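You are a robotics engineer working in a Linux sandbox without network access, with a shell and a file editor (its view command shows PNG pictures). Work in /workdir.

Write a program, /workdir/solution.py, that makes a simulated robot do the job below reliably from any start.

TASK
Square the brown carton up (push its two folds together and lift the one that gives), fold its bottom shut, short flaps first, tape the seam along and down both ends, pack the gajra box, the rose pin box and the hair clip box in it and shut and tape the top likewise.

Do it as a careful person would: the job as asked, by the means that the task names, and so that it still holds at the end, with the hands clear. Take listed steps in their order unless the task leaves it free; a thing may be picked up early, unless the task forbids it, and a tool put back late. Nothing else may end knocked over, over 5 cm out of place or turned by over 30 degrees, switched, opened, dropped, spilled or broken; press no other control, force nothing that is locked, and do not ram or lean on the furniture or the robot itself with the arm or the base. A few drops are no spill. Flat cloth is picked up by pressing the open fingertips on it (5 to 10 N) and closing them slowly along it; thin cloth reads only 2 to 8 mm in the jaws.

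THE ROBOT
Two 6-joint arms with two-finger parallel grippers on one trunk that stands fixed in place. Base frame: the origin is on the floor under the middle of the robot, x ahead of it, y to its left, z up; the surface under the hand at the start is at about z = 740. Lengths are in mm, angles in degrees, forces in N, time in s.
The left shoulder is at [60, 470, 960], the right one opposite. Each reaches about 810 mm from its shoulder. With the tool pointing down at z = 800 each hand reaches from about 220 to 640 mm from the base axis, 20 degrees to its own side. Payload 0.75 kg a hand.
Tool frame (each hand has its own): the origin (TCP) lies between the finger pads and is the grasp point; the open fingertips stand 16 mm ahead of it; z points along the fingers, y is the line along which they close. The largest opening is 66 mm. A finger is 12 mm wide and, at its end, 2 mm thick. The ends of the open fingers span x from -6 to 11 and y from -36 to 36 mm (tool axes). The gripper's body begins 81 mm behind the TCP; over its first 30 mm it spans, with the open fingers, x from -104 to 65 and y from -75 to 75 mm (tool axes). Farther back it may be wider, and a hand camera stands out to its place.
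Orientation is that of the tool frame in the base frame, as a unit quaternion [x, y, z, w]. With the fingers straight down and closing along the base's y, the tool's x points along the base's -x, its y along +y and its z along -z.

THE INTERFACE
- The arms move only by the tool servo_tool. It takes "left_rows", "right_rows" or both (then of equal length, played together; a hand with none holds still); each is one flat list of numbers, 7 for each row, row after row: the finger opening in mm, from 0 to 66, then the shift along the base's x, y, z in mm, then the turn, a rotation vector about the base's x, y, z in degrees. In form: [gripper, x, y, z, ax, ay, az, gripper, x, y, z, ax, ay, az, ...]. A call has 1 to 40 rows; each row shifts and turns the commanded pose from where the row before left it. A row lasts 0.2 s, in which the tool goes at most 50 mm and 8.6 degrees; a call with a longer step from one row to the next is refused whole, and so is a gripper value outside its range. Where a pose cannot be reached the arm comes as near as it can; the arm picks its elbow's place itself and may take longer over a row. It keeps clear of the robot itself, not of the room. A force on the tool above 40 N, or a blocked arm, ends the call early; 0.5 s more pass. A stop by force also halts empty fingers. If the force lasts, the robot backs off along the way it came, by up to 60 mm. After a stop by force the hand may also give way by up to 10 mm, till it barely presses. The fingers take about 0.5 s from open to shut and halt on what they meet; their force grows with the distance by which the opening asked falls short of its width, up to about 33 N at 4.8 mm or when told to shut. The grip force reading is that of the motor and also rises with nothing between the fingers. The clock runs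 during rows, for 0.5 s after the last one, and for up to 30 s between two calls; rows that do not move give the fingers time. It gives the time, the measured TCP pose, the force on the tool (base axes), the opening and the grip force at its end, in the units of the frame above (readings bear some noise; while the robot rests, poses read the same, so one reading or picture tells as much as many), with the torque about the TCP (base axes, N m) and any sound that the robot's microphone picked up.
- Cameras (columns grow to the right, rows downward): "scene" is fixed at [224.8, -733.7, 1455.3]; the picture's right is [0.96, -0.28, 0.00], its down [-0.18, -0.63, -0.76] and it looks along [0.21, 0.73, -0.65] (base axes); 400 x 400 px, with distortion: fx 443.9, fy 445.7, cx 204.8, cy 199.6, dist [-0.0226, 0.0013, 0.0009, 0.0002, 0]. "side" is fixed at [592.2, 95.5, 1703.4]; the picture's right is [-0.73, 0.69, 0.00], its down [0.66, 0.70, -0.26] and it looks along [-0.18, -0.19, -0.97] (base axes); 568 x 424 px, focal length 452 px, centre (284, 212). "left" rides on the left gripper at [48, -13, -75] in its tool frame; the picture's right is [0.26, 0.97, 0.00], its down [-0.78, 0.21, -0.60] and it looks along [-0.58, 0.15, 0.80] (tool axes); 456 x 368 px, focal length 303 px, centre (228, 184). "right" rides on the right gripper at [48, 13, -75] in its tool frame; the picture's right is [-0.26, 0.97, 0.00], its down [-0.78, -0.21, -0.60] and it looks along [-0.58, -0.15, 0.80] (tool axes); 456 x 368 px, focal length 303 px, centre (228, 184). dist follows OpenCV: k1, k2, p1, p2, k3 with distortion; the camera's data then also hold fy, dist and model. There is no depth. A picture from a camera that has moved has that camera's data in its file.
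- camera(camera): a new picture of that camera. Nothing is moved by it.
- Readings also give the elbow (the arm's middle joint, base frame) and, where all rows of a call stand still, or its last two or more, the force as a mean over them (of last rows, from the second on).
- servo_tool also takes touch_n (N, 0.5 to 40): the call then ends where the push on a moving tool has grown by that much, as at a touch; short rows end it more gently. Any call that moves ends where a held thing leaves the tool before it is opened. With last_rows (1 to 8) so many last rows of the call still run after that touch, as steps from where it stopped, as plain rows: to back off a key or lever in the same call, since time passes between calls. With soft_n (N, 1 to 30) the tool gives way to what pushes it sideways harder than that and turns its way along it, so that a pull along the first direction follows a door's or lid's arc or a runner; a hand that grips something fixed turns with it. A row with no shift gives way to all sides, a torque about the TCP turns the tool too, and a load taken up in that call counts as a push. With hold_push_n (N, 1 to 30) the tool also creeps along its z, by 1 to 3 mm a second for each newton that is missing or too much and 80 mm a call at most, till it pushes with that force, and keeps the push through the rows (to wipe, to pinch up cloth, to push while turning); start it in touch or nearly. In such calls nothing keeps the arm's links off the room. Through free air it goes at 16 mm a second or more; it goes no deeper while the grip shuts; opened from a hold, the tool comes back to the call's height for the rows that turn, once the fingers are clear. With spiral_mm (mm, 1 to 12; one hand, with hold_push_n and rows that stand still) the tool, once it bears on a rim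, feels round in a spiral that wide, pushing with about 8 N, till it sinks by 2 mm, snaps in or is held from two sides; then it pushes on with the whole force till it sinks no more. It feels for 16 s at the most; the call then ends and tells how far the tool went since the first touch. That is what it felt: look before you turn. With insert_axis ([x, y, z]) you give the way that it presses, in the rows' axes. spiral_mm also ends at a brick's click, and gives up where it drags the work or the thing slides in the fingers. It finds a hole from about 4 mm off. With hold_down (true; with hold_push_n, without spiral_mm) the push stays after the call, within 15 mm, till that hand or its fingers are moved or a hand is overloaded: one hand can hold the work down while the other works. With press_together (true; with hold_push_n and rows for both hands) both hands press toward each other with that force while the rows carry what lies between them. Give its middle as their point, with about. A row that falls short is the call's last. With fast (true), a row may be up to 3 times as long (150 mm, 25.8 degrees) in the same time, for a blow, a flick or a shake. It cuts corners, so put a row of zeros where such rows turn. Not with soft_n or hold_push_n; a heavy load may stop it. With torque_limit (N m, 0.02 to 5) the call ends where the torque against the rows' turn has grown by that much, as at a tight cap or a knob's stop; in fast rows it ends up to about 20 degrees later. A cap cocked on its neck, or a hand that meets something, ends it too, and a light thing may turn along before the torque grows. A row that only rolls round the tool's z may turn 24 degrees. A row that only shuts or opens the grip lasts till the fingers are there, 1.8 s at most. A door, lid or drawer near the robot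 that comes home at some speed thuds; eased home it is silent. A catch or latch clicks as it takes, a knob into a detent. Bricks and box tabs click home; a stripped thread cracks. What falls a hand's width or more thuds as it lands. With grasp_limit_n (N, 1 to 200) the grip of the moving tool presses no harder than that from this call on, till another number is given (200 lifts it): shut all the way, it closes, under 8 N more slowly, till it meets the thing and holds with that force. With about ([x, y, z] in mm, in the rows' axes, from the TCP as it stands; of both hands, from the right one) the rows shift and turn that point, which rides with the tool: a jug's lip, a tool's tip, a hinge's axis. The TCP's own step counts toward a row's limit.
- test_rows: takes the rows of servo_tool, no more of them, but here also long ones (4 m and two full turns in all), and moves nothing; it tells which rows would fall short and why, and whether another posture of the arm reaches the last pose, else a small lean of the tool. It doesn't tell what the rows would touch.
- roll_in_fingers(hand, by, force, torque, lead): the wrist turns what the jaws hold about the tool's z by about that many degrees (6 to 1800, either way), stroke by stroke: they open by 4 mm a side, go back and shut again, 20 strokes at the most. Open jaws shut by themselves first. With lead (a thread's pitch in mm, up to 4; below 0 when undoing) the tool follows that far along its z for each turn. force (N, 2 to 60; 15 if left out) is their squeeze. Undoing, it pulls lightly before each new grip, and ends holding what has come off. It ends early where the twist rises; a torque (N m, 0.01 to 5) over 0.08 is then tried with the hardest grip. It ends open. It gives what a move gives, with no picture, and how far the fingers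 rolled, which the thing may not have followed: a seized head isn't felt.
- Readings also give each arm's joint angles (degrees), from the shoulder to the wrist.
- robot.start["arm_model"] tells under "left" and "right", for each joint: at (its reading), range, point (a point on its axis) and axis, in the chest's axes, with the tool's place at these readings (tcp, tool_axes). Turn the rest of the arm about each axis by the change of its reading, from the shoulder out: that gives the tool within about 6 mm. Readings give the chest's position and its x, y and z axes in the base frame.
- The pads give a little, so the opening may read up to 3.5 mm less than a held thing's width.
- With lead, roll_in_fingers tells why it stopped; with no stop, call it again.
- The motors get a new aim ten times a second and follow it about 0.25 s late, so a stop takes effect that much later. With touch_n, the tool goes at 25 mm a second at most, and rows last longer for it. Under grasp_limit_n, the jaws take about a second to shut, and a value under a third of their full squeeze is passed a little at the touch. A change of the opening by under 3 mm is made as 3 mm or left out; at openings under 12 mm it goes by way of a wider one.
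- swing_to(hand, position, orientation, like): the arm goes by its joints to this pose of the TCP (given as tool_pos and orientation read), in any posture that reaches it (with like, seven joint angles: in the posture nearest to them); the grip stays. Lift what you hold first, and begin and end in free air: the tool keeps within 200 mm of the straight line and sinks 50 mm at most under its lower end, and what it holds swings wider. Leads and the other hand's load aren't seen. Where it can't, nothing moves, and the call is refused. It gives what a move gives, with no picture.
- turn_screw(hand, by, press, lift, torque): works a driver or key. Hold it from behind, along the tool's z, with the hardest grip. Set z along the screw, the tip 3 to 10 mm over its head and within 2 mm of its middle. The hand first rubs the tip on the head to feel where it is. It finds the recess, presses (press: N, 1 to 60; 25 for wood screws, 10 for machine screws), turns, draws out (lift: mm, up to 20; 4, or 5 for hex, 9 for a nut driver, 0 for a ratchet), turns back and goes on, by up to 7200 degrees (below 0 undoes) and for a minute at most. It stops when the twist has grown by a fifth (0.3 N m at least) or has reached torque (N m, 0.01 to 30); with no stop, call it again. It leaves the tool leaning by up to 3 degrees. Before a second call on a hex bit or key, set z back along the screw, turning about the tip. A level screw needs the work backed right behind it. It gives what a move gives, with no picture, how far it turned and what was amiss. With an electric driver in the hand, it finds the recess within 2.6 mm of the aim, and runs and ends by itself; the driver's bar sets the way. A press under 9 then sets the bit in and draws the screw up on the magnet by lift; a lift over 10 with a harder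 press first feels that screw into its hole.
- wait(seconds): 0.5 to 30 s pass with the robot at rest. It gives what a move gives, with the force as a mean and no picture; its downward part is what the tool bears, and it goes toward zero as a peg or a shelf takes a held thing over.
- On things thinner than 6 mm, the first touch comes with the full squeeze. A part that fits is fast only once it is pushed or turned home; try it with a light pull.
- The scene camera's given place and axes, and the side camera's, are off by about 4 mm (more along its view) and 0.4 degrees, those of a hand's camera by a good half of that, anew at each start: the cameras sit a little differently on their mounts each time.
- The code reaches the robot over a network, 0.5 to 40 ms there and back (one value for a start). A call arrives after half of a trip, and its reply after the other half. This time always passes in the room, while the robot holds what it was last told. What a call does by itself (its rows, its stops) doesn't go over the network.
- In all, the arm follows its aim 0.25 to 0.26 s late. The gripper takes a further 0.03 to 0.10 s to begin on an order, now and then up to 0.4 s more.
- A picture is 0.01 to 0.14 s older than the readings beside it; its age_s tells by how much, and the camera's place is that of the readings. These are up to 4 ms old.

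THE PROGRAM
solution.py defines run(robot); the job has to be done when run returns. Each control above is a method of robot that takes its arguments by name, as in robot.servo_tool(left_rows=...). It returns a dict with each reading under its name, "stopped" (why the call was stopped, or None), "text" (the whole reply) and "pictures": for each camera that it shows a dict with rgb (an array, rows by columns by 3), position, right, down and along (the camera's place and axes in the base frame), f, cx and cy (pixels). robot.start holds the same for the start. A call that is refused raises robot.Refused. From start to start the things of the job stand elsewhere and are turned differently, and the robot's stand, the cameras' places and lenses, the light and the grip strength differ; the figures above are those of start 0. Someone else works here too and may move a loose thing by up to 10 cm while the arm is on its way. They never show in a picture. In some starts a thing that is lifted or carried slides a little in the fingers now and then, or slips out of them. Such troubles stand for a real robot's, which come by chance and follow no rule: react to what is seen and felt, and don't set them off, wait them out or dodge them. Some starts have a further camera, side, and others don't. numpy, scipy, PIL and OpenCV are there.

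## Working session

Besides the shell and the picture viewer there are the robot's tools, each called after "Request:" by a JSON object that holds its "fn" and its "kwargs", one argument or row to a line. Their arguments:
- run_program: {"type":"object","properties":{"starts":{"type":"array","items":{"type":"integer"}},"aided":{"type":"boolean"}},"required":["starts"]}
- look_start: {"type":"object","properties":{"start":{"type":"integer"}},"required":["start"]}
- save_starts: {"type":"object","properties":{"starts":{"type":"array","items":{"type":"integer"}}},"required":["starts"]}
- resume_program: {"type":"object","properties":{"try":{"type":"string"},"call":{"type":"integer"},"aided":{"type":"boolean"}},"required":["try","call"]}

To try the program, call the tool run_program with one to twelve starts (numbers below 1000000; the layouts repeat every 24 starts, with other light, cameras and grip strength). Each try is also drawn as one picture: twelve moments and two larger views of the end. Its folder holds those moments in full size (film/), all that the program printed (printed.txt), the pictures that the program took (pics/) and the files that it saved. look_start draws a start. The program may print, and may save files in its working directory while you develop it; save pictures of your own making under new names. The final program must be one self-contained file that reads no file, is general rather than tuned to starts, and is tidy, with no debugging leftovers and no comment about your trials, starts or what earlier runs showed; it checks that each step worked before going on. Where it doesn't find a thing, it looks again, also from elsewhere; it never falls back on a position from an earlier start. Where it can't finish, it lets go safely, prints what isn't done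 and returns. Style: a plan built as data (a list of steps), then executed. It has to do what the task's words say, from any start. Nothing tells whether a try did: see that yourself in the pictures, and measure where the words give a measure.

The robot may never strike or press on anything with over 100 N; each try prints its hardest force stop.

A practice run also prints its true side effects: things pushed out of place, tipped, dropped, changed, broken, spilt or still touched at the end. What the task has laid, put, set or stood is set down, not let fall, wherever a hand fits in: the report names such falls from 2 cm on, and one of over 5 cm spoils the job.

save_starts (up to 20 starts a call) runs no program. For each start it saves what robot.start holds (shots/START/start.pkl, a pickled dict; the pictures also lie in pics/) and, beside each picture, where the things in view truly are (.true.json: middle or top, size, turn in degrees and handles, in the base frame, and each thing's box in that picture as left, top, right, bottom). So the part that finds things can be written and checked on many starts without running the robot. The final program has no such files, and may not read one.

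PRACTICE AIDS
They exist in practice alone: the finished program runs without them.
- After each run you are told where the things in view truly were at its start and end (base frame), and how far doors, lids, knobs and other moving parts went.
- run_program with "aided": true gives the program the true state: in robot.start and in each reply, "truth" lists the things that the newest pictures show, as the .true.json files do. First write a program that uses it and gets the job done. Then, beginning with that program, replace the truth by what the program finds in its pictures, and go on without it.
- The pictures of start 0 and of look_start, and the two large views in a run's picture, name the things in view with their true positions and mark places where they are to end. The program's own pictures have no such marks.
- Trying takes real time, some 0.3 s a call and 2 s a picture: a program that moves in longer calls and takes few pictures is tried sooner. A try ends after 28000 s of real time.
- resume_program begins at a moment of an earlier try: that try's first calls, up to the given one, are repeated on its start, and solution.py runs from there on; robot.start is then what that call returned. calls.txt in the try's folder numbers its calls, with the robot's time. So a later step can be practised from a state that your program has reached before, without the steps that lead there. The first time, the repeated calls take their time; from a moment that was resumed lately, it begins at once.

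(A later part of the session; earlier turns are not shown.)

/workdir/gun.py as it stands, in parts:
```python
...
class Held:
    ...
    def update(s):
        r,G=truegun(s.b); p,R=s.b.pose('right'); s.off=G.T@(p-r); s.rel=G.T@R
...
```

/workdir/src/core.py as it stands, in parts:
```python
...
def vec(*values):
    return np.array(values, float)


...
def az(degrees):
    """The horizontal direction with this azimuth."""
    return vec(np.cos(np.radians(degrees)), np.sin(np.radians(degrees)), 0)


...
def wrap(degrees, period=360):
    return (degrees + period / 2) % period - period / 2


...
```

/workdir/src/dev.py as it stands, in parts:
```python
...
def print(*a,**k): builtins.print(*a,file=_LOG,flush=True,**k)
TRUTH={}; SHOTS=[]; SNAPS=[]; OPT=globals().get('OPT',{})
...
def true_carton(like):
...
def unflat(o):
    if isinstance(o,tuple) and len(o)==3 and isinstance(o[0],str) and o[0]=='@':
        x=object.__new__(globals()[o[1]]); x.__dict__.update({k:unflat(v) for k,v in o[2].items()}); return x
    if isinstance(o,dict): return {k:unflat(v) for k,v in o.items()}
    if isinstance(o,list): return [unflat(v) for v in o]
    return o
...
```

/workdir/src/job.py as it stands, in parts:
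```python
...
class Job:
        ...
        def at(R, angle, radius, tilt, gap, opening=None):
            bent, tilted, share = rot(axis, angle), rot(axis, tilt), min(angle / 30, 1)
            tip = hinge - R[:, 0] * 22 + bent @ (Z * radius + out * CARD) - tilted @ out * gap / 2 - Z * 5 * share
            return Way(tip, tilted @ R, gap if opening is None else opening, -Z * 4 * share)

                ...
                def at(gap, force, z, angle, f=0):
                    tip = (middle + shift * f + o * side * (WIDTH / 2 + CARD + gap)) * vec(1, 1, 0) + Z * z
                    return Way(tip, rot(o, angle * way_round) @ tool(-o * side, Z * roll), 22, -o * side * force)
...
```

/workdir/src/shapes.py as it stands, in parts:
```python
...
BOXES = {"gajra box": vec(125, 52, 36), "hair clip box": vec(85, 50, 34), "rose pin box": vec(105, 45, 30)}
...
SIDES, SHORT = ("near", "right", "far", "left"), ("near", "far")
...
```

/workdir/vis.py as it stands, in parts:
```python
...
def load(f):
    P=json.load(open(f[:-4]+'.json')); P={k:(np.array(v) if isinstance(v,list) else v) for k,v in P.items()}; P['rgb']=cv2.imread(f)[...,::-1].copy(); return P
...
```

Request:
{"fn": "run_program", "kwargs": {
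  "starts": [44,45,46,47,30,35,36,40,42,48,49,50],
  "aided": true
}}

```text
start 44: the program ran to its end; ended at 1357 s after 570 calls; force stops 0; side effects: none; picture: runs/122_start44/film.png
truly, at the start (base frame, mm): brown carton middle [441.0, -85.0, 742.0], turned -100.0 degrees; gajra box middle [375.0, 122.0, 758.0], turned -160.0 degrees; brown carton inside top [402.0, -78.0, 813.0], turned -100.0 degrees; rose pin box middle [509.0, 154.0, 755.0], turned 79.0 degrees; hair clip box middle [652.0, 188.0, 757.0], turned 35.0 degrees; brown carton left bottom flap middle [370.0, -42.0, 748.0], turned to 0.0 degrees (shut 90.0, open 0.0); brown carton front bottom flap middle [361.0, -71.0, 742.0], turned to 0.0 degrees (shut 90.0, open 0.0); brown carton back bottom flap middle [335.0, -208.0, 751.0], turned to 0.0 degrees (shut 90.0, open 0.0); brown carton left wall middle [446.0, -56.0, 748.0], turned to 2.0 degrees (shut 90.0, open 0.0); brown carton right bottom flap middle [334.0, -238.0, 744.0], turned to -0.0 degrees (shut 90.0, open 0.0); brown carton back wall middle [415.0, -223.0, 751.0], turned to 178.0 degrees (shut 90.0, open 0.0); brown carton right wall middle [410.0, -253.0, 744.0], turned to 2.0 degrees (shut 90.0, open 0.0); brown carton left top flap middle [523.0, -70.0, 748.0], turned to 0.0 degrees (shut 90.0, open 0.0); brown carton front top flap middle [521.0, -100.0, 742.0], turned to 0.0 degrees (shut 90.0, open 0.0); brown carton back top flap middle [495.0, -238.0, 751.0], turned to 0.0 degrees (shut 90.0, open 0.0)
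truly, at the end (base frame, mm): brown carton middle [345.0, -87.0, 787.0], turned 162.0 degrees; silk kerchief middle [463.0, -641.0, 765.0], its own corners [[355.0, -660.0, 804.0], [375.0, -545.0, 740.0], [603.0, -679.0, 741.0], [513.0, -765.0, 776.0]], 27% lying open; red tape gun middle [447.0, -410.0, 769.0], turned 16.0 degrees; brown carton back top flap middle [376.0, 17.0, 833.0], turned to 90.3 degrees (shut 90.0, open 0.0); brown carton back wall middle [387.0, 51.0, 787.0], turned to 91.2 degrees (shut 90.0, open 0.0)
truly, parts that move: brown carton left bottom flap turns from 90 (shut) to 0 (open) degrees: 0 at the start, -0.1 to 133.4 on the way, 89.8 at the end; brown carton front bottom flap turns from 90 (shut) to 0 (open) degrees: 0 at the start, 0 to 90.4 on the way, 90 at the end; brown carton back bottom flap turns from 90 (shut) to 0 (open) degrees: 0 at the start, -0.5 to 90.4 on the way, 90 at the end; brown carton left wall turns from 90 (shut) to 0 (open) degrees: 2 at the start, 2 to 135 on the way, 88.8 at the end; brown carton right bottom flap turns from 90 (shut) to 0 (open) degrees: -0 at the start, -0 to 134.3 on the way, 89.7 at the end; brown carton back wall turns from 90 (shut) to 0 (open) degrees: 178 at the start, 45 to 178 on the way, 91.2 at the end; brown carton right wall turns from 90 (shut) to 0 (open) degrees: 2 at the start, 2 to 135 on the way, 88.8 at the end; brown carton left top flap turns from 90 (shut) to 0 (open) degrees: 0 at the start, 0 to 129.6 on the way, 90 at the end

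start 45: the program ran to its end; ended at 1549 s after 651 calls; force stops 0; side effects: none; picture: runs/122_start45/film.png
truly, at the start (base frame, mm): brown carton middle [434.0, -39.0, 742.0], turned -90.0 degrees; gajra box middle [314.0, 191.0, 758.0], turned 104.0 degrees; brown carton inside top [394.0, -38.0, 813.0], turned -90.0 degrees; rose pin box middle [456.0, 182.0, 755.0], turned -82.0 degrees; hair clip box middle [554.0, 157.0, 757.0], turned -74.0 degrees; brown carton back bottom flap middle [352.0, -178.0, 751.0], turned to 0.0 degrees (shut 90.0, open 0.0); brown carton right bottom flap middle [355.0, -208.0, 744.0], turned to -0.0 degrees (shut 90.0, open 0.0); brown carton front bottom flap middle [353.0, -38.0, 742.0], turned to 0.0 degrees (shut 90.0, open 0.0); brown carton back wall middle [433.0, -179.0, 751.0], turned to 178.0 degrees (shut 90.0, open 0.0); brown carton left bottom flap middle [357.0, -8.0, 748.0], turned to 0.0 degrees (shut 90.0, open 0.0); brown carton right wall middle [433.0, -209.0, 744.0], turned to 2.0 degrees (shut 90.0, open 0.0); brown carton left wall middle [434.0, -9.0, 748.0], turned to 2.0 degrees (shut 90.0, open 0.0); brown carton back top flap middle [514.0, -179.0, 751.0], turned to 0.0 degrees (shut 90.0, open 0.0); brown carton right top flap middle [510.0, -209.0, 744.0], turned to -0.0 degrees (shut 90.0, open 0.0); brown carton front top flap middle [515.0, -39.0, 742.0], turned to 0.0 degrees (shut 90.0, open 0.0); brown carton left top flap middle [511.0, -9.0, 748.0], turned to 0.0 degrees (shut 90.0, open 0.0)
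truly, at the end (base frame, mm): brown carton middle [354.0, -93.0, 787.0], turned 161.0 degrees; silk kerchief middle [463.0, -641.0, 765.0], its own corners [[355.0, -660.0, 804.0], [375.0, -545.0, 740.0], [603.0, -679.0, 741.0], [513.0, -765.0, 776.0]], 27% lying open; brown carton back top flap middle [388.0, 10.0, 833.0], turned to 90.3 degrees (shut 90.0, open 0.0)
truly, parts that move: brown carton back bottom flap turns from 90 (shut) to 0 (open) degrees: 0 at the start, 0 to 90.4 on the way, 90 at the end; brown carton right bottom flap turns from 90 (shut) to 0 (open) degrees: -0 at the start, -0 to 135.3 on the way, 89.7 at the end; brown carton front bottom flap turns from 90 (shut) to 0 (open) degrees: 0 at the start, -0.2 to 90.4 on the way, 90 at the end; brown carton back wall turns from 90 (shut) to 0 (open) degrees: 178 at the start, 45 to 178 on the way, 91.1 at the end; brown carton left bottom flap turns from 90 (shut) to 0 (open) degrees: 0 at the start, -0.3 to 133 on the way, 89.7 at the end; brown carton right wall turns from 90 (shut) to 0 (open) degrees: 2 at the start, 2 to 135 on the way, 88.9 at the end; brown carton left wall turns from 90 (shut) to 0 (open) degrees: 2 at the start, 2 to 135 on the way, 88.9 at the end; brown carton back top flap turns from 90 (shut) to 0 (open) degrees: 0 at the start, -112.6 to 90.3 on the way, 90.3 at the end

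start 46: the program ran to its end; ended at 1357 s after 573 calls; force stops 0; side effects: none; picture: runs/122_start46/film.png
truly, at the start (base frame, mm): brown carton middle [465.0, -119.0, 742.0], turned -105.0 degrees; gajra box middle [305.0, 95.0, 758.0], turned -77.0 degrees; brown carton inside top [427.0, -109.0, 813.0], turned -105.0 degrees; rose pin box middle [610.0, 108.0, 755.0], turned -94.0 degrees; hair clip box middle [431.0, 88.0, 757.0], turned 60.0 degrees; brown carton back wall middle [429.0, -254.0, 751.0], turned to 178.0 degrees (shut 90.0, open 0.0); brown carton back bottom flap middle [350.0, -233.0, 751.0], turned to 0.0 degrees (shut 90.0, open 0.0); brown carton right bottom flap middle [346.0, -263.0, 744.0], turned to -0.0 degrees (shut 90.0, open 0.0); brown carton back top flap middle [508.0, -275.0, 751.0], turned to 0.0 degrees (shut 90.0, open 0.0); brown carton front bottom flap middle [387.0, -98.0, 742.0], turned to 0.0 degrees (shut 90.0, open 0.0); brown carton left bottom flap middle [398.0, -70.0, 748.0], turned to 0.0 degrees (shut 90.0, open 0.0); brown carton left wall middle [473.0, -90.0, 748.0], turned to 2.0 degrees (shut 90.0, open 0.0); brown carton front top flap middle [544.0, -140.0, 742.0], turned to 0.0 degrees (shut 90.0, open 0.0); brown carton left top flap middle [548.0, -110.0, 748.0], turned to 0.0 degrees (shut 90.0, open 0.0); red tape gun middle [411.0, -492.0, 769.0], turned 8.0 degrees; carton leaflet middle [697.0, -190.0, 873.0], turned -90.0 degrees
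truly, at the end (base frame, mm): brown carton middle [347.0, -86.0, 787.0], turned 161.0 degrees; red tape gun middle [423.0, -492.0, 769.0], turned 9.0 degrees; silk kerchief middle [413.0, -691.0, 765.0], its own corners [[305.0, -710.0, 804.0], [325.0, -595.0, 740.0], [553.0, -729.0, 741.0], [463.0, -815.0, 776.0]], 27% lying open; brown carton back top flap middle [379.0, 18.0, 833.0], turned to 90.3 degrees (shut 90.0, open 0.0); brown carton back wall middle [390.0, 52.0, 787.0], turned to 91.7 degrees (shut 90.0, open 0.0); brown carton right top flap middle [307.0, 5.0, 829.0], turned to 90.0 degrees (shut 90.0, open 0.0)
truly, parts that move: brown carton back wall turns from 90 (shut) to 0 (open) degrees: 178 at the start, 45 to 178 on the way, 91.7 at the end; brown carton back bottom flap turns from 90 (shut) to 0 (open) degrees: 0 at the start, -0.4 to 90.4 on the way, 90 at the end; brown carton right bottom flap turns from 90 (shut) to 0 (open) degrees: -0 at the start, -0.5 to 134.4 on the way, 89.7 at the end; brown carton back top flap turns from 90 (shut) to 0 (open) degrees: 0 at the start, -111.7 to 90.3 on the way, 90.3 at the end; brown carton front bottom flap turns from 90 (shut) to 0 (open) degrees: 0 at the start, -0.3 to 90.4 on the way, 90 at the end; brown carton left bottom flap turns from 90 (shut) to 0 (open) degrees: 0 at the start, 0 to 136.1 on the way, 89.7 at the end; brown carton left wall turns from 90 (shut) to 0 (open) degrees: 2 at the start, 2 to 135 on the way, 88.3 at the end; brown carton front top flap turns from 90 (shut) to 0 (open) degrees: 0 at the start, -1.8 to 90.3 on the way, 90.2 at the end

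start 47: the program ran to its end; ended at 1508 s after 622 calls; force stops 0; side effects: none; picture: runs/122_start47/film.png
truly, at the start (base frame, mm): brown carton middle [468.0, -66.0, 742.0], turned -102.0 degrees; gajra box middle [343.0, 144.0, 758.0], turned 130.0 degrees; brown carton inside top [430.0, -57.0, 813.0], turned -102.0 degrees; rose pin box middle [463.0, 199.0, 755.0], turned -84.0 degrees; hair clip box middle [646.0, 166.0, 757.0], turned 138.0 degrees; brown carton back bottom flap middle [359.0, -185.0, 751.0], turned to 0.0 degrees (shut 90.0, open 0.0); brown carton back wall middle [439.0, -203.0, 751.0], turned to 178.0 degrees (shut 90.0, open 0.0); brown carton right bottom flap middle [357.0, -216.0, 744.0], turned to -0.0 degrees (shut 90.0, open 0.0); brown carton right wall middle [432.0, -232.0, 744.0], turned to 2.0 degrees (shut 90.0, open 0.0); brown carton front bottom flap middle [389.0, -49.0, 742.0], turned to 0.0 degrees (shut 90.0, open 0.0); brown carton left bottom flap middle [399.0, -20.0, 748.0], turned to 0.0 degrees (shut 90.0, open 0.0); brown carton back top flap middle [518.0, -220.0, 751.0], turned to 0.0 degrees (shut 90.0, open 0.0); brown carton left wall middle [475.0, -36.0, 748.0], turned to 2.0 degrees (shut 90.0, open 0.0); brown carton front top flap middle [548.0, -83.0, 742.0], turned to 0.0 degrees (shut 90.0, open 0.0); brown carton left top flap middle [550.0, -53.0, 748.0], turned to 0.0 degrees (shut 90.0, open 0.0); red tape gun middle [447.0, -449.0, 769.0], turned -1.0 degrees
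truly, at the end (base frame, mm): brown carton middle [352.0, -86.0, 787.0], turned 161.0 degrees; silk kerchief middle [463.0, -641.0, 765.0], its own corners [[355.0, -660.0, 804.0], [375.0, -545.0, 740.0], [603.0, -679.0, 741.0], [513.0, -765.0, 776.0]], 27% lying open; red tape gun middle [462.0, -464.0, 769.0], turned -12.0 degrees
truly, parts that move: brown carton back bottom flap turns from 90 (shut) to 0 (open) degrees: 0 at the start, -0.1 to 90.4 on the way, 90 at the end; brown carton back wall turns from 90 (shut) to 0 (open) degrees: 178 at the start, 45 to 178 on the way, 90.3 at the end; brown carton right bottom flap turns from 90 (shut) to 0 (open) degrees: -0 at the start, -0 to 137.5 on the way, 89.7 at the end; brown carton right wall turns from 90 (shut) to 0 (open) degrees: 2 at the start, 2 to 135 on the way, 89.7 at the end; brown carton front bottom flap turns from 90 (shut) to 0 (open) degrees: 0 at the start, 0 to 90.4 on the way, 90 at the end; brown carton left bottom flap turns from 90 (shut) to 0 (open) degrees: 0 at the start, 0 to 137.3 on the way, 89.7 at the end; brown carton back top flap turns from 90 (shut) to 0 (open) degrees: 0 at the start, -113.2 to 90.3 on the way, 90.3 at the end; brown carton left wall turns from 90 (shut) to 0 (open) degrees: 2 at the start, 2 to 135 on the way, 89.7 at the end

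start 30: the program ran to its end; ended at 1427 s after 590 calls; force stops 0; side effects: none; picture: runs/122_start30/film.png
truly, at the start (base frame, mm): brown carton middle [366.0, -62.0, 742.0], turned -60.0 degrees; gajra box middle [390.0, 175.0, 758.0], turned 152.0 degrees; brown carton inside top [332.0, -82.0, 813.0], turned -60.0 degrees; rose pin box middle [699.0, 173.0, 755.0], turned -49.0 degrees; hair clip box middle [523.0, 90.0, 757.0], turned 48.0 degrees; brown carton left top flap middle [418.0, 3.0, 748.0], turned to 0.0 degrees (shut 90.0, open 0.0); brown carton back bottom flap middle [366.0, -224.0, 751.0], turned to 0.0 degrees (shut 90.0, open 0.0); brown carton left bottom flap middle [284.0, -75.0, 748.0], turned to 0.0 degrees (shut 90.0, open 0.0); brown carton front bottom flap middle [296.0, -103.0, 742.0], turned to 0.0 degrees (shut 90.0, open 0.0); brown carton back wall middle [437.0, -183.0, 751.0], turned to 178.0 degrees (shut 90.0, open 0.0); brown carton left wall middle [351.0, -36.0, 748.0], turned to 2.0 degrees (shut 90.0, open 0.0); brown carton front top flap middle [436.0, -21.0, 742.0], turned to 0.0 degrees (shut 90.0, open 0.0); brown carton back top flap middle [507.0, -142.0, 751.0], turned to 0.0 degrees (shut 90.0, open 0.0); red tape gun middle [441.0, -394.0, 769.0], turned -1.0 degrees
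truly, at the end (base frame, mm): brown carton middle [358.0, -83.0, 787.0], turned 163.0 degrees; red tape gun middle [456.0, -410.0, 769.0], turned -6.0 degrees; silk kerchief middle [463.0, -641.0, 765.0], its own corners [[355.0, -660.0, 804.0], [375.0, -545.0, 740.0], [603.0, -679.0, 741.0], [513.0, -765.0, 776.0]], 27% lying open
truly, parts that move: brown carton left top flap turns from 90 (shut) to 0 (open) degrees: 0 at the start, 0 to 129.2 on the way, 90 at the end; brown carton back bottom flap turns from 90 (shut) to 0 (open) degrees: 0 at the start, -0.9 to 90.4 on the way, 90 at the end; brown carton left bottom flap turns from 90 (shut) to 0 (open) degrees: 0 at the start, -0.4 to 135.5 on the way, 89.7 at the end; brown carton front bottom flap turns from 90 (shut) to 0 (open) degrees: 0 at the start, -0.2 to 90.3 on the way, 90 at the end; brown carton back wall turns from 90 (shut) to 0 (open) degrees: 178 at the start, 45 to 178 on the way, 91.3 at the end; brown carton left wall turns from 90 (shut) to 0 (open) degrees: 2 at the start, 2 to 135 on the way, 88.7 at the end; brown carton front top flap turns from 90 (shut) to 0 (open) degrees: 0 at the start, -0.7 to 90.3 on the way, 90.2 at the end; brown carton back top flap turns from 90 (shut) to 0 (open) degrees: 0 at the start, -119.5 to 90.3 on the way, 90.3 at the end

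start 35: the program ran to its end; ended at 1503 s after 626 calls; force stops 0; side effects: none; picture: runs/122_start35/film.png
truly, at the start (base frame, mm): gajra box middle [345.0, 148.0, 758.0], turned -106.0 degrees; brown carton inside top [424.0, -106.0, 813.0], turned -111.0 degrees; rose pin box middle [517.0, 125.0, 755.0], turned -121.0 degrees; hair clip box middle [658.0, 160.0, 757.0], turned 8.0 degrees; brown carton back bottom flap middle [336.0, -222.0, 751.0], turned to 0.0 degrees (shut 90.0, open 0.0); brown carton front bottom flap middle [385.0, -91.0, 742.0], turned to 0.0 degrees (shut 90.0, open 0.0); brown carton left bottom flap middle [399.0, -64.0, 748.0], turned to 0.0 degrees (shut 90.0, open 0.0); brown carton right bottom flap middle [329.0, -252.0, 744.0], turned to -0.0 degrees (shut 90.0, open 0.0); brown carton back wall middle [412.0, -251.0, 751.0], turned to 178.0 degrees (shut 90.0, open 0.0); brown carton left wall middle [472.0, -92.0, 748.0], turned to 2.0 degrees (shut 90.0, open 0.0); brown carton right wall middle [401.0, -279.0, 744.0], turned to 2.0 degrees (shut 90.0, open 0.0); brown carton back top flap middle [488.0, -279.0, 751.0], turned to 0.0 degrees (shut 90.0, open 0.0); brown carton left top flap middle [544.0, -119.0, 748.0], turned to 0.0 degrees (shut 90.0, open 0.0); brown carton front top flap middle [537.0, -149.0, 742.0], turned to 0.0 degrees (shut 90.0, open 0.0); brown carton right top flap middle [474.0, -306.0, 744.0], turned to -0.0 degrees (shut 90.0, open 0.0); carton leaflet middle [728.0, -154.0, 873.0], turned -86.0 degrees
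truly, at the end (base frame, mm): brown carton middle [349.0, -87.0, 787.0], turned 161.0 degrees; silk kerchief middle [462.0, -691.0, 765.0], its own corners [[354.0, -715.0, 803.0], [374.0, -591.0, 740.0], [603.0, -725.0, 742.0], [513.0, -815.0, 776.0]], 28% lying open; brown carton back top flap middle [381.0, 16.0, 833.0], turned to 90.3 degrees (shut 90.0, open 0.0); brown carton back wall middle [393.0, 49.0, 787.0], turned to 91.2 degrees (shut 90.0, open 0.0); red tape gun middle [535.0, -491.0, 769.0], turned -4.0 degrees; brown carton right top flap middle [308.0, 3.0, 829.0], turned to 90.0 degrees (shut 90.0, open 0.0)
truly, parts that move: brown carton back bottom flap turns from 90 (shut) to 0 (open) degrees: 0 at the start, -0.1 to 90.4 on the way, 90 at the end; brown carton front bottom flap turns from 90 (shut) to 0 (open) degrees: 0 at the start, -0.3 to 90.4 on the way, 90 at the end; brown carton left bottom flap turns from 90 (shut) to 0 (open) degrees: 0 at the start, 0 to 133.1 on the way, 89.7 at the end; brown carton right bottom flap turns from 90 (shut) to 0 (open) degrees: -0 at the start, -0 to 137.9 on the way, 89.7 at the end; brown carton back wall turns from 90 (shut) to 0 (open) degrees: 178 at the start, 45 to 178 on the way, 91.2 at the end; brown carton left wall turns from 90 (shut) to 0 (open) degrees: 2 at the start, 2 to 135 on the way, 88.8 at the end; brown carton right wall turns from 90 (shut) to 0 (open) degrees: 2 at the start, 2 to 135 on the way, 88.8 at the end; brown carton back top flap turns from 90 (shut) to 0 (open) degrees: 0 at the start, -117.2 to 90.4 on the way, 90.3 at the end

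start 36: the program ran to its end; ended at 1520 s after 646 calls; force stops 0; side effects: none; picture: runs/122_start36/film.png
truly, at the start (base frame, mm): brown carton middle [443.0, -66.0, 742.0], turned -90.0 degrees; gajra box middle [363.0, 180.0, 758.0], turned 73.0 degrees; brown carton inside top [403.0, -66.0, 813.0], turned -90.0 degrees; rose pin box middle [469.0, 170.0, 755.0], turned 72.0 degrees; hair clip box middle [594.0, 182.0, 757.0], turned -57.0 degrees; brown carton left bottom flap middle [366.0, -36.0, 748.0], turned to 0.0 degrees (shut 90.0, open 0.0); brown carton front bottom flap middle [362.0, -66.0, 742.0], turned to 0.0 degrees (shut 90.0, open 0.0); brown carton left wall middle [443.0, -36.0, 748.0], turned to 2.0 degrees (shut 90.0, open 0.0); brown carton back bottom flap middle [362.0, -206.0, 751.0], turned to 0.0 degrees (shut 90.0, open 0.0); brown carton left top flap middle [520.0, -36.0, 748.0], turned to 0.0 degrees (shut 90.0, open 0.0); brown carton right bottom flap middle [366.0, -236.0, 744.0], turned to -0.0 degrees (shut 90.0, open 0.0); brown carton back wall middle [443.0, -206.0, 751.0], turned to 178.0 degrees (shut 90.0, open 0.0); brown carton front top flap middle [524.0, -66.0, 742.0], turned to 0.0 degrees (shut 90.0, open 0.0); brown carton right wall middle [443.0, -236.0, 744.0], turned to 2.0 degrees (shut 90.0, open 0.0); brown carton back top flap middle [524.0, -206.0, 751.0], turned to 0.0 degrees (shut 90.0, open 0.0)
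truly, at the end (base frame, mm): brown carton middle [349.0, -82.0, 787.0], turned 160.0 degrees; silk kerchief middle [463.0, -641.0, 765.0], its own corners [[355.0, -660.0, 804.0], [375.0, -545.0, 740.0], [603.0, -679.0, 741.0], [513.0, -765.0, 776.0]], 27% lying open; red tape gun middle [468.0, -426.0, 769.0], turned 14.0 degrees; brown carton back top flap middle [383.0, 20.0, 833.0], turned to 90.3 degrees (shut 90.0, open 0.0); brown carton right top flap middle [310.0, 9.0, 829.0], turned to 90.0 degrees (shut 90.0, open 0.0); brown carton back wall middle [396.0, 54.0, 787.0], turned to 91.1 degrees (shut 90.0, open 0.0)
truly, parts that move: brown carton left bottom flap turns from 90 (shut) to 0 (open) degrees: 0 at the start, 0 to 137.1 on the way, 89.7 at the end; brown carton front bottom flap turns from 90 (shut) to 0 (open) degrees: 0 at the start, 0 to 90.4 on the way, 89.9 at the end; brown carton left wall turns from 90 (shut) to 0 (open) degrees: 2 at the start, 2 to 135 on the way, 88.9 at the end; brown carton back bottom flap turns from 90 (shut) to 0 (open) degrees: 0 at the start, -0.6 to 90.4 on the way, 90 at the end; brown carton left top flap turns from 90 (shut) to 0 (open) degrees: 0 at the start, -0.6 to 129.4 on the way, 90 at the end; brown carton right bottom flap turns from 90 (shut) to 0 (open) degrees: -0 at the start, -0 to 139 on the way, 89.7 at the end; brown carton back wall turns from 90 (shut) to 0 (open) degrees: 178 at the start, 45 to 178 on the way, 91.1 at the end; brown carton front top flap turns from 90 (shut) to 0 (open) degrees: 0 at the start, -6.7 to 90.3 on the way, 90.2 at the end

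start 40: the program ran to its end; ended at 1511 s after 645 calls; force stops 0; side effects: none; picture: runs/122_start40/film.png
truly, at the start (base frame, mm): brown carton middle [371.0, -51.0, 742.0], turned -93.0 degrees; gajra box middle [387.0, 113.0, 758.0], turned -167.0 degrees; brown carton inside top [332.0, -49.0, 813.0], turned -93.0 degrees; rose pin box middle [387.0, 213.0, 755.0], turned -17.0 degrees; hair clip box middle [512.0, 115.0, 757.0], turned 71.0 degrees; brown carton back bottom flap middle [284.0, -187.0, 751.0], turned to 0.0 degrees (shut 90.0, open 0.0); brown carton back wall middle [365.0, -191.0, 751.0], turned to 178.0 degrees (shut 90.0, open 0.0); brown carton left bottom flap middle [295.0, -17.0, 748.0], turned to 0.0 degrees (shut 90.0, open 0.0); brown carton right bottom flap middle [286.0, -217.0, 744.0], turned to -0.0 degrees (shut 90.0, open 0.0); brown carton front bottom flap middle [290.0, -47.0, 742.0], turned to 0.0 degrees (shut 90.0, open 0.0); brown carton left wall middle [373.0, -21.0, 748.0], turned to 2.0 degrees (shut 90.0, open 0.0); brown carton right wall middle [363.0, -221.0, 744.0], turned to 2.0 degrees (shut 90.0, open 0.0); brown carton back top flap middle [446.0, -195.0, 751.0], turned to 0.0 degrees (shut 90.0, open 0.0); brown carton right top flap middle [441.0, -225.0, 744.0], turned to -0.0 degrees (shut 90.0, open 0.0); brown carton front top flap middle [452.0, -55.0, 742.0], turned to 0.0 degrees (shut 90.0, open 0.0); brown carton left top flap middle [450.0, -25.0, 748.0], turned to 0.0 degrees (shut 90.0, open 0.0)
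truly, at the end (base frame, mm): brown carton middle [353.0, -91.0, 787.0], turned 160.0 degrees; silk kerchief middle [413.0, -641.0, 765.0], its own corners [[305.0, -660.0, 804.0], [325.0, -545.0, 740.0], [553.0, -679.0, 741.0], [463.0, -765.0, 776.0]], 27% lying open; red tape gun middle [422.0, -405.0, 769.0], turned 19.0 degrees; brown carton back top flap middle [388.0, 12.0, 833.0], turned to 90.3 degrees (shut 90.0, open 0.0)
truly, parts that move: brown carton back bottom flap turns from 90 (shut) to 0 (open) degrees: 0 at the start, -2.1 to 90.4 on the way, 90 at the end; brown carton back wall turns from 90 (shut) to 0 (open) degrees: 178 at the start, 45 to 178 on the way, 90.9 at the end; brown carton left bottom flap turns from 90 (shut) to 0 (open) degrees: 0 at the start, -0.3 to 136.5 on the way, 89.7 at the end; brown carton right bottom flap turns from 90 (shut) to 0 (open) degrees: -0 at the start, -0 to 134.7 on the way, 89.8 at the end; brown carton front bottom flap turns from 90 (shut) to 0 (open) degrees: 0 at the start, -0.2 to 90.4 on the way, 90 at the end; brown carton left wall turns from 90 (shut) to 0 (open) degrees: 2 at the start, 2 to 135 on the way, 89.1 at the end; brown carton right wall turns from 90 (shut) to 0 (open) degrees: 2 at the start, 2 to 135 on the way, 89.1 at the end; brown carton back top flap turns from 90 (shut) to 0 (open) degrees: 0 at the start, -115.1 to 90.3 on the way, 90.3 at the end

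start 42: the program ran to its end; ended at 1517 s after 639 calls; force stops 0; side effects: none; picture: runs/122_start42/film.png
truly, at the start (base frame, mm): gajra box middle [373.0, 154.0, 758.0], turned -72.0 degrees; brown carton inside top [418.0, -46.0, 813.0], turned -114.0 degrees; rose pin box middle [463.0, 136.0, 755.0], turned -87.0 degrees; hair clip box middle [629.0, 153.0, 757.0], turned -4.0 degrees; brown carton back bottom flap middle [323.0, -158.0, 751.0], turned to 0.0 degrees (shut 90.0, open 0.0); brown carton right bottom flap middle [314.0, -187.0, 744.0], turned to -0.0 degrees (shut 90.0, open 0.0); brown carton back wall middle [397.0, -191.0, 751.0], turned to 178.0 degrees (shut 90.0, open 0.0); brown carton front bottom flap middle [379.0, -30.0, 742.0], turned to 0.0 degrees (shut 90.0, open 0.0); brown carton right wall middle [385.0, -218.0, 744.0], turned to 2.0 degrees (shut 90.0, open 0.0); brown carton left bottom flap middle [395.0, -4.0, 748.0], turned to 0.0 degrees (shut 90.0, open 0.0); brown carton left wall middle [466.0, -35.0, 748.0], turned to 2.0 degrees (shut 90.0, open 0.0); brown carton back top flap middle [472.0, -223.0, 751.0], turned to 0.0 degrees (shut 90.0, open 0.0); brown carton right top flap middle [456.0, -249.0, 744.0], turned to -0.0 degrees (shut 90.0, open 0.0); brown carton front top flap middle [528.0, -95.0, 742.0], turned to 0.0 degrees (shut 90.0, open 0.0); brown carton left top flap middle [537.0, -66.0, 748.0], turned to 0.0 degrees (shut 90.0, open 0.0)
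truly, at the end (base frame, mm): brown carton middle [348.0, -81.0, 787.0], turned 160.0 degrees; silk kerchief middle [463.0, -691.0, 765.0], its own corners [[355.0, -710.0, 804.0], [375.0, -595.0, 740.0], [603.0, -729.0, 741.0], [513.0, -815.0, 776.0]], 27% lying open; red tape gun middle [534.0, -497.0, 769.0], turned -17.0 degrees; brown carton back top flap middle [383.0, 21.0, 833.0], turned to 90.3 degrees (shut 90.0, open 0.0); brown carton back wall middle [395.0, 55.0, 787.0], turned to 90.8 degrees (shut 90.0, open 0.0); brown carton right top flap middle [309.0, 9.0, 829.0], turned to 90.0 degrees (shut 90.0, open 0.0)
truly, parts that move: brown carton back bottom flap turns from 90 (shut) to 0 (open) degrees: 0 at the start, -0.4 to 90.4 on the way, 90 at the end; brown carton right bottom flap turns from 90 (shut) to 0 (open) degrees: -0 at the start, -0.4 to 137.8 on the way, 89.7 at the end; brown carton back wall turns from 90 (shut) to 0 (open) degrees: 178 at the start, 45 to 178 on the way, 90.8 at the end; brown carton front bottom flap turns from 90 (shut) to 0 (open) degrees: 0 at the start, -0.7 to 90.3 on the way, 90 at the end; brown carton right wall turns from 90 (shut) to 0 (open) degrees: 2 at the start, 2 to 135 on the way, 89.2 at the end; brown carton left bottom flap turns from 90 (shut) to 0 (open) degrees: 0 at the start, 0 to 134 on the way, 89.7 at the end; brown carton left wall turns from 90 (shut) to 0 (open) degrees: 2 at the start, 2 to 135 on the way, 89.2 at the end; brown carton back top flap turns from 90 (shut) to 0 (open) degrees: 0 at the start, -115.8 to 90.4 on the way, 90.3 at the end

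start 48: the program ran to its end; ended at 1432 s after 632 calls; force stops 1, the hardest at 41 N; side effects: none; picture: runs/122_start48/film.png
truly, at the start (base frame, mm): gajra box middle [310.0, 107.0, 758.0], turned 60.0 degrees; brown carton inside top [397.0, -149.0, 813.0], turned -125.0 degrees; rose pin box middle [439.0, 51.0, 755.0], turned -34.0 degrees; hair clip box middle [628.0, 142.0, 757.0], turned -115.0 degrees; brown carton left bottom flap middle [384.0, -103.0, 748.0], turned to 0.0 degrees (shut 90.0, open 0.0); brown carton back wall middle [349.0, -286.0, 751.0], turned to 178.0 degrees (shut 90.0, open 0.0); brown carton back bottom flap middle [283.0, -240.0, 751.0], turned to 0.0 degrees (shut 90.0, open 0.0); brown carton front bottom flap middle [363.0, -125.0, 742.0], turned to 0.0 degrees (shut 90.0, open 0.0); brown carton right wall middle [332.0, -311.0, 744.0], turned to 2.0 degrees (shut 90.0, open 0.0); brown carton back top flap middle [416.0, -333.0, 751.0], turned to 0.0 degrees (shut 90.0, open 0.0); brown carton left wall middle [447.0, -147.0, 748.0], turned to 2.0 degrees (shut 90.0, open 0.0); brown carton front top flap middle [496.0, -219.0, 742.0], turned to 0.0 degrees (shut 90.0, open 0.0); brown carton left top flap middle [510.0, -192.0, 748.0], turned to 0.0 degrees (shut 90.0, open 0.0); red tape gun middle [416.0, -457.0, 769.0], turned 11.0 degrees; carton leaflet middle [695.0, -189.0, 873.0], turned -91.0 degrees
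truly, at the end (base frame, mm): brown carton middle [343.0, -80.0, 787.0], turned 162.0 degrees; red tape gun middle [432.0, -461.0, 769.0], turned 7.0 degrees; silk kerchief middle [413.0, -691.0, 765.0], its own corners [[305.0, -710.0, 804.0], [325.0, -595.0, 740.0], [553.0, -729.0, 741.0], [463.0, -815.0, 776.0]], 27% lying open; brown carton back top flap middle [373.0, 23.0, 833.0], turned to 90.3 degrees (shut 90.0, open 0.0); brown carton back wall middle [384.0, 57.0, 787.0], turned to 91.6 degrees (shut 90.0, open 0.0); brown carton right top flap middle [301.0, 10.0, 829.0], turned to 90.0 degrees (shut 90.0, open 0.0)
truly, parts that move: brown carton left bottom flap turns from 90 (shut) to 0 (open) degrees: 0 at the start, 0 to 133.2 on the way, 89.7 at the end; brown carton back wall turns from 90 (shut) to 0 (open) degrees: 178 at the start, 45 to 178 on the way, 91.6 at the end; brown carton back bottom flap turns from 90 (shut) to 0 (open) degrees: 0 at the start, -0.2 to 90.4 on the way, 90 at the end; brown carton front bottom flap turns from 90 (shut) to 0 (open) degrees: 0 at the start, -0.1 to 90.4 on the way, 90 at the end; brown carton right wall turns from 90 (shut) to 0 (open) degrees: 2 at the start, 2 to 135 on the way, 88.4 at the end; brown carton back top flap turns from 90 (shut) to 0 (open) degrees: 0 at the start, -113.4 to 90.3 on the way, 90.3 at the end; brown carton left wall turns from 90 (shut) to 0 (open) degrees: 2 at the start, 2 to 135 on the way, 88.4 at the end; brown carton front top flap turns from 90 (shut) to 0 (open) degrees: 0 at the start, -4.6 to 90.4 on the way, 90.2 at the end

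start 49: the program ran to its end; ended at 1410 s after 615 calls; force stops 0; side effects: none; picture: runs/122_start49/film.png
truly, at the start (base frame, mm): brown carton middle [399.0, -132.0, 742.0], turned -96.0 degrees; gajra box middle [331.0, 94.0, 758.0], turned -88.0 degrees; brown carton inside top [360.0, -128.0, 813.0], turned -96.0 degrees; rose pin box middle [476.0, 47.0, 755.0], turned -46.0 degrees; hair clip box middle [611.0, 98.0, 757.0], turned 100.0 degrees; brown carton back wall middle [385.0, -271.0, 751.0], turned to 178.0 degrees (shut 90.0, open 0.0); brown carton back bottom flap middle [304.0, -263.0, 751.0], turned to 0.0 degrees (shut 90.0, open 0.0); brown carton front bottom flap middle [318.0, -124.0, 742.0], turned to 0.0 degrees (shut 90.0, open 0.0); brown carton left wall middle [402.0, -102.0, 748.0], turned to 2.0 degrees (shut 90.0, open 0.0); brown carton right bottom flap middle [305.0, -293.0, 744.0], turned to -0.0 degrees (shut 90.0, open 0.0); brown carton left bottom flap middle [325.0, -94.0, 748.0], turned to 0.0 degrees (shut 90.0, open 0.0); brown carton back top flap middle [466.0, -280.0, 751.0], turned to 0.0 degrees (shut 90.0, open 0.0); brown carton front top flap middle [480.0, -140.0, 742.0], turned to 0.0 degrees (shut 90.0, open 0.0); brown carton left top flap middle [479.0, -110.0, 748.0], turned to 0.0 degrees (shut 90.0, open 0.0); red tape gun middle [471.0, -481.0, 769.0], turned 2.0 degrees; carton leaflet middle [741.0, -231.0, 873.0], turned -89.0 degrees
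truly, at the end (base frame, mm): brown carton middle [343.0, -84.0, 787.0], turned 158.0 degrees; red tape gun middle [487.0, -477.0, 769.0], turned 7.0 degrees; silk kerchief middle [463.0, -741.0, 765.0], its own corners [[355.0, -760.0, 804.0], [375.0, -645.0, 740.0], [603.0, -779.0, 741.0], [513.0, -865.0, 776.0]], 27% lying open; brown carton back top flap middle [383.0, 16.0, 833.0], turned to 90.3 degrees (shut 90.0, open 0.0); brown carton right top flap middle [309.0, 7.0, 829.0], turned to 90.0 degrees (shut 90.0, open 0.0); brown carton back wall middle [396.0, 49.0, 787.0], turned to 90.4 degrees (shut 90.0, open 0.0)
truly, parts that move: brown carton back wall turns from 90 (shut) to 0 (open) degrees: 178 at the start, 45 to 178 on the way, 90.4 at the end; brown carton back bottom flap turns from 90 (shut) to 0 (open) degrees: 0 at the start, -0.2 to 90.4 on the way, 90 at the end; brown carton front bottom flap turns from 90 (shut) to 0 (open) degrees: 0 at the start, 0 to 90.3 on the way, 89.9 at the end; brown carton left wall turns from 90 (shut) to 0 (open) degrees: 2 at the start, 2 to 135 on the way, 89.6 at the end; brown carton right bottom flap turns from 90 (shut) to 0 (open) degrees: -0 at the start, -0 to 133.4 on the way, 89.7 at the end; brown carton left bottom flap turns from 90 (shut) to 0 (open) degrees: 0 at the start, 0 to 135.3 on the way, 89.7 at the end; brown carton back top flap turns from 90 (shut) to 0 (open) degrees: 0 at the start, -116.4 to 90.3 on the way, 90.3 at the end; brown carton front top flap turns from 90 (shut) to 0 (open) degrees: 0 at the start, -0.8 to 90.3 on the way, 90.2 at the end

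start 50: the program ran to its end; ended at 1621 s after 667 calls; force stops 3, the hardest at 44 N; side effects: none; picture: runs/122_start50/film.png
truly, at the start (base frame, mm): brown carton middle [415.0, -110.0, 742.0], turned -98.0 degrees; gajra box middle [347.0, 162.0, 758.0], turned -63.0 degrees; brown carton inside top [376.0, -105.0, 813.0], turned -98.0 degrees; rose pin box middle [447.0, 85.0, 755.0], turned 90.0 degrees; hair clip box middle [583.0, 137.0, 757.0], turned 79.0 degrees; brown carton back wall middle [395.0, -249.0, 751.0], turned to 178.0 degrees (shut 90.0, open 0.0); brown carton back top flap middle [475.0, -260.0, 751.0], turned to 0.0 degrees (shut 90.0, open 0.0); brown carton back bottom flap middle [314.0, -237.0, 751.0], turned to 0.0 degrees (shut 90.0, open 0.0); red tape gun middle [427.0, -432.0, 769.0], turned 4.0 degrees; brown carton front top flap middle [495.0, -122.0, 742.0], turned to 0.0 degrees (shut 90.0, open 0.0); brown carton left wall middle [419.0, -80.0, 748.0], turned to 2.0 degrees (shut 90.0, open 0.0); brown carton left top flap middle [496.0, -91.0, 748.0], turned to 0.0 degrees (shut 90.0, open 0.0); brown carton front bottom flap middle [334.0, -99.0, 742.0], turned to 0.0 degrees (shut 90.0, open 0.0); brown carton left bottom flap middle [342.0, -69.0, 748.0], turned to 0.0 degrees (shut 90.0, open 0.0); carton leaflet middle [724.0, -231.0, 873.0], turned -96.0 degrees
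truly, at the end (base frame, mm): brown carton middle [349.0, -81.0, 787.0], turned 158.0 degrees; silk kerchief middle [463.0, -641.0, 765.0], its own corners [[355.0, -660.0, 804.0], [375.0, -545.0, 740.0], [603.0, -679.0, 741.0], [513.0, -765.0, 776.0]], 27% lying open; red tape gun middle [424.0, -422.0, 769.0], turned 15.0 degrees
truly, parts that move: brown carton back wall turns from 90 (shut) to 0 (open) degrees: 178 at the start, 45 to 178 on the way, 91.6 at the end; brown carton back top flap turns from 90 (shut) to 0 (open) degrees: 0 at the start, -111.5 to 90.3 on the way, 90.3 at the end; brown carton back bottom flap turns from 90 (shut) to 0 (open) degrees: 0 at the start, -0.2 to 90.4 on the way, 89.9 at the end; brown carton front top flap turns from 90 (shut) to 0 (open) degrees: 0 at the start, -1.4 to 90.4 on the way, 90.2 at the end; brown carton left wall turns from 90 (shut) to 0 (open) degrees: 2 at the start, 2 to 135 on the way, 88.4 at the end; brown carton left top flap turns from 90 (shut) to 0 (open) degrees: 0 at the start, 0 to 129.4 on the way, 90 at the end; brown carton front bottom flap turns from 90 (shut) to 0 (open) degrees: 0 at the start, -0.9 to 90.4 on the way, 89.9 at the end; brown carton left bottom flap turns from 90 (shut) to 0 (open) degrees: 0 at the start, -0.1 to 137 on the way, 89.7 at the end
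```

```bash
cd /workdir; cat > sm.sh <<'E'
#!/bin/bash
for d in $(ls -d runs/$1_* | sort -V); do echo "## ${d##*start} $(grep -E '== END|GAVE|FAILED' $d/log.txt | cut -c1-80)"; awk '/^== /{s=$2} /Trying|STOPPED|SHORT|thud|moved\?|nose None|rips (False|[01] )|did not get/{print s": "$0}' $d/log.txt | sed -E 's/; the commanded.*//; s/\(the readings.*//; s/  +/ /g' | cut -c1-130 | head -${2:-10}; done
E
chmod +x sm.sh; ./sm.sh 122
```

```text
## 30 == END [1420|590] T 380,-12,164 sh91 f90,90,90,90
## 35 == END [1497|626] T 371,-19,162 sh91 f90,90,90,90
14: HEARD thud
14: STOPPED stopped in row 11 (right hand): the held thing left the tool
14: Trying to put the tape gun back: stopped in row 11 (right hand): the held thing left the tool.
30: roll_top 0 0 rips 0 g22
30: roll_wall -1 0 rips False g22
31: HEARD thud
31: STOPPED stopped (right hand): the held thing left the tool
31: Trying to put the tape gun back: stopped (right hand): the held thing left the tool.
## 36 == END [1515|646] T 372,-14,161 sh91 f90,90,90,90
12: moved? Gun share 0.48 area 4472 d 4
13: SHORT right row 7 (row 7: the arm can't take that pose from this posture; short by 4.0 mm and 2.0 degrees)
13: SHORT right row 1 (row 1: the arm can't take that pose from this posture; short by 11.0 mm and 3.0 degrees)
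13: Trying to shut and tape the bottom: row 1 (row 1: the arm can't take that pose from this posture.
13: SHORT right row 1 (row 1: the arm can't take that pose from this posture; short by 6.0 mm and 1.0 degrees)
13: SHORT right row 1 (row 1: the arm can't take that pose from this posture; short by 7.0 mm and 1.0 degrees)
12: moved? Gun share 0.44 area 5434 d 8
22: STOPPED stopped in row 6 (left hand): the held thing left the tool
29: moved? Gun share 0.42 area 5222 d 10
## 40 == END [1505|645] T 379,-21,161 sh91 f90,90,90,90
13: roll_wall -1 0 rips False g22
13: roll_wall -1 12 rips False g22
## 42 == END [1512|639] T 372,-13,162 sh91 f90,90,90,90
13: roll_wall -1 0 rips False g22
## 44 == END [1352|570] T 366,-18,163 sh91 f90,90,90,90
## 45 == END [1544|651] T 380,-24,161 sh91 f90,90,90,90
30: roll_wall -1 0 rips False g22
30: roll_wall -1 12 rips False g22
## 46 == END [1350|573] T 368,-17,162 sh92 f90,90,90,90
## 47 == END [1502|622] T 378,-16,162 sh90 f90,90,90,90
23: STOPPED stopped in row 6 (right hand): the held thing left the tool
23: Trying to pack the rose pin box: stopped in row 6 (right hand): the held thing left the tool.
## 48 == END [1426|632] T 364,-12,163 sh92 f90,90,90,90
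4: STOPPED stopped in row 18 (right hand): the force on the tool passed its limit at 41 N 
4: Trying to square the carton up: stopped in row 18 (right hand): the force on the tool passed its limit at 41 N 
13: roll_wall -1 0 rips False g22
13: roll_top 0 12 rips 0 g22
13: roll_wall -1 12 rips False g22
## 49 == END [1403|615] T 370,-18,159 sh90 f90,90,90,90
13: roll_top -42 12 rips 0 g22
13: roll_wall -1 -12 rips False g22
## 50 == END [1614|667] T 376,-12,159 sh92 f90,90,90,90
24: STOPPED stopped in row 24 (right hand): the force on the tool passed its limit at 41 N 
24: Trying to fold the top's near flap: stopped in row 24 (right hand): the force on the tool passed its limit at 41 N 
24: Trying to fold the top's near flap: the fingers did not get the card.
24: STOPPED stopped in row 26 (right hand): the force on the tool passed its limit at 42 N 
24: Trying to fold the top's near flap: stopped in row 26 (right hand): the force on the tool passed its limit at 42 N 
24: STOPPED stopped in row 26 (right hand): the force on the tool passed its limit at 44 N 
24: Trying to fold the top's near flap: stopped in row 26 (right hand): the force on the tool passed its limit at 44 N 
```

```bash
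cd /workdir; cat > t43.py <<'E'
exec(open('off.py').read())
for d in sorted(glob.glob(f'runs/{sys.argv[1]}_*')):
    SN,SH=pickle.load(open(d+'/data.pkl','rb'))
    for i,t,n,st in SN:
        if i==24:
            j,T=pickle.loads(zlib.decompress(st)); job=unflat(j); TRUTH.clear(); TRUTH.update(T); c=true_carton(job.carton); o=[]
            for b in ('gajra box','rose pin box','hair clip box'):
                p=vec(*T[b]['centre'])-c.at(); o.append(f"{b[:4]} {p@az(c.yaw):.0f},{p@az(c.yaw+90):.0f},{p[2]-BOXES[b][2]/2:.0f} y{wrap(T[b]['yaw']-c.yaw-90,180):.0f} t{T[b].get('tilt',0):.0f}"+('' if n-T[b]['n']<6 else f" old{n-T[b]['n']}"))
            print(d[14:],' | '.join(o))
E
python3 t43.py 122; python3 t43.py 117; grep "^24 " runs/122_start50/trace.txt | grep -v glide | cut -c1-170 | head -12
```

```text
30 gajr -67,1,7 y-3 t0 | rose -2,-10,4 y-0 t0 | hair 63,-19,7 y-0 t0
35 gajr -67,-0,7 y-3 t0 | rose 2,-7,4 y1 t0 | hair 66,-12,7 y1 t0
36 gajr -66,-0,7 y1 t0 | rose -0,-2,4 y-0 t0 | hair 64,-15,7 y-0 t0
40 gajr -61,9,7 y-3 t0 | rose 2,-1,4 y-1 t0 | hair 66,-24,7 y-2 t0
42 gajr -63,6,7 y-1 t0 | rose 0,-4,4 y-1 t0 | hair 66,-22,7 y0 t0
44 gajr -66,4,7 y-1 t0 | rose 0,-7,4 y-0 t0 | hair 65,-13,7 y-0 t0
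45 gajr -61,6,7 y0 t0 | rose 4,4,4 y0 t0 | hair 67,-15,7 y2 t0
46 gajr -62,3,7 y-2 t0 | rose 1,-8,4 y-1 t0 | hair 65,-21,7 y3 t0
47 gajr -61,7,7 y-3 t0 | rose 4,1,4 y-1 t0 | hair 67,-12,7 y-2 t0
48 gajr -69,2,7 y-3 t0 | rose -0,-7,4 y-0 t0 | hair 66,-14,7 y-1 t0
49 gajr -64,5,7 y-2 t0 | rose 2,-7,4 y-2 t0 | hair 64,-14,7 y-2 t0
50 gajr -69,2,7 y-3 t0 | rose -1,-7,4 y-1 t0 | hair 72,-32,35 y-2 t57
50 gajr -69,1,7 y-1 t0 | rose -3,-8,4 y-0 t0 | hair 68,-31,33 y-2 t54
50 gajr -69,1,7 y-1 t0 | rose -3,-8,4 y-0 t0 | hair 68,-31,33 y-2 t54
50 gajr -66,1,7 y-2 t0 | rose 0,-7,4 y-1 t0 | hair 82,-33,31 y-3 t51 old7
50 gajr -62,1,7 y-1 t0 | rose 5,-9,4 y-1 t0 | hair 80,-26,7 y-2 t2 old7
30 gajr -72,-0,7 y-3 t0 | rose -1,-5,4 y-1 t0 | hair 63,-15,7 y1 t0
31 gajr -60,5,7 y0 t0 | rose 4,-9,4 y-1 t0 | hair 65,-21,7 y-3 t0
34 gajr -63,6,7 y2 t0 | rose 1,-8,4 y-0 t0 | hair 65,-17,7 y-1 t0
35 gajr -62,6,7 y2 t0 | rose 1,-5,4 y1 t0 | hair 69,-13,7 y3 t0
37 gajr -63,9,7 y-0 t0 | rose 4,-3,4 y-2 t0 | hair 68,-14,7 y2 t0
38 gajr -67,-4,7 y-1 t0 | rose -4,-13,4 y0 t0 | hair 61,-19,7 y-1 t0
39 gajr -70,7,7 y-4 t0 | rose -1,-7,4 y-0 t0 | hair 63,-17,7 y1 t0
41 gajr -60,7,7 y-3 t0 | rose 2,-3,4 y-1 t0 | hair 66,-19,7 y-4 t0
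43 gajr -65,4,7 y-2 t0 | rose 2,-3,4 y-1 t0 | hair 73,-13,7 y3 t0
24 fold_short_flap<run [1049|415] R[277 -168 877] e[0 0 0] F[0 1 1] g55 T 370,-220,163 sh92 f-0,0,-0,-63  
24 grip<pinch [1050|416] R[277 -168 876] e[0 0 0] F[1 0 2] g2 T 369,-220,162 sh92 f-0,0,-0,-63  
24 fold_short_flap<run [1054|417] R[310 -178 860] e[0 1 5] F[-4 -2 10] g3 T 368,-220,162 sh92 f49,0,-0,-63  
24 fold_short_flap<run [1059|418] R[338 -187 841] e[0 0 0] F[-4 -1 8] g47 T 368,-220,162 sh92 f75,0,-0,-63  stopped in row 24 (right hand): the force on the tool passed
24 release<withdraw [1061|420] R[340 -187 842] e[2 0 1] F[0 -2 8] g66 T 362,-217,161 sh92 f74,0,-0,-63  
24 withdraw<let_go [1063|421] R[338 -189 946] e[1 -1 -5] F[0 0 -1] g66 lag26 T 370,-220,161 sh92 f39,0,-0,-63  
24 release<withdraw [1070|423] T 373,-220,161 sh92 f39,0,-0,-63  
24 release<withdraw [1071|424] T 373,-220,161 sh92 f39,0,-0,-63  
24 release<withdraw [1072|425] T 373,-220,161 sh92 f39,0,-0,-63  
24 fold_short_flap<run [1080|431] R[278 -166 877] e[0 -1 0] F[0 0 1] g55 T 370,-220,161 sh92 f39,0,-0,-63  
24 grip<pinch [1082|432] R[278 -167 875] e[0 -1 -1] F[1 0 1] g0 T 370,-220,161 sh92 f39,0,-0,-63  
24 release<withdraw [1083|434] R[278 -167 875] e[0 -1 -1] F[0 0 1] g25 T 370,-220,161 sh92 f39,0,-0,-63  
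```

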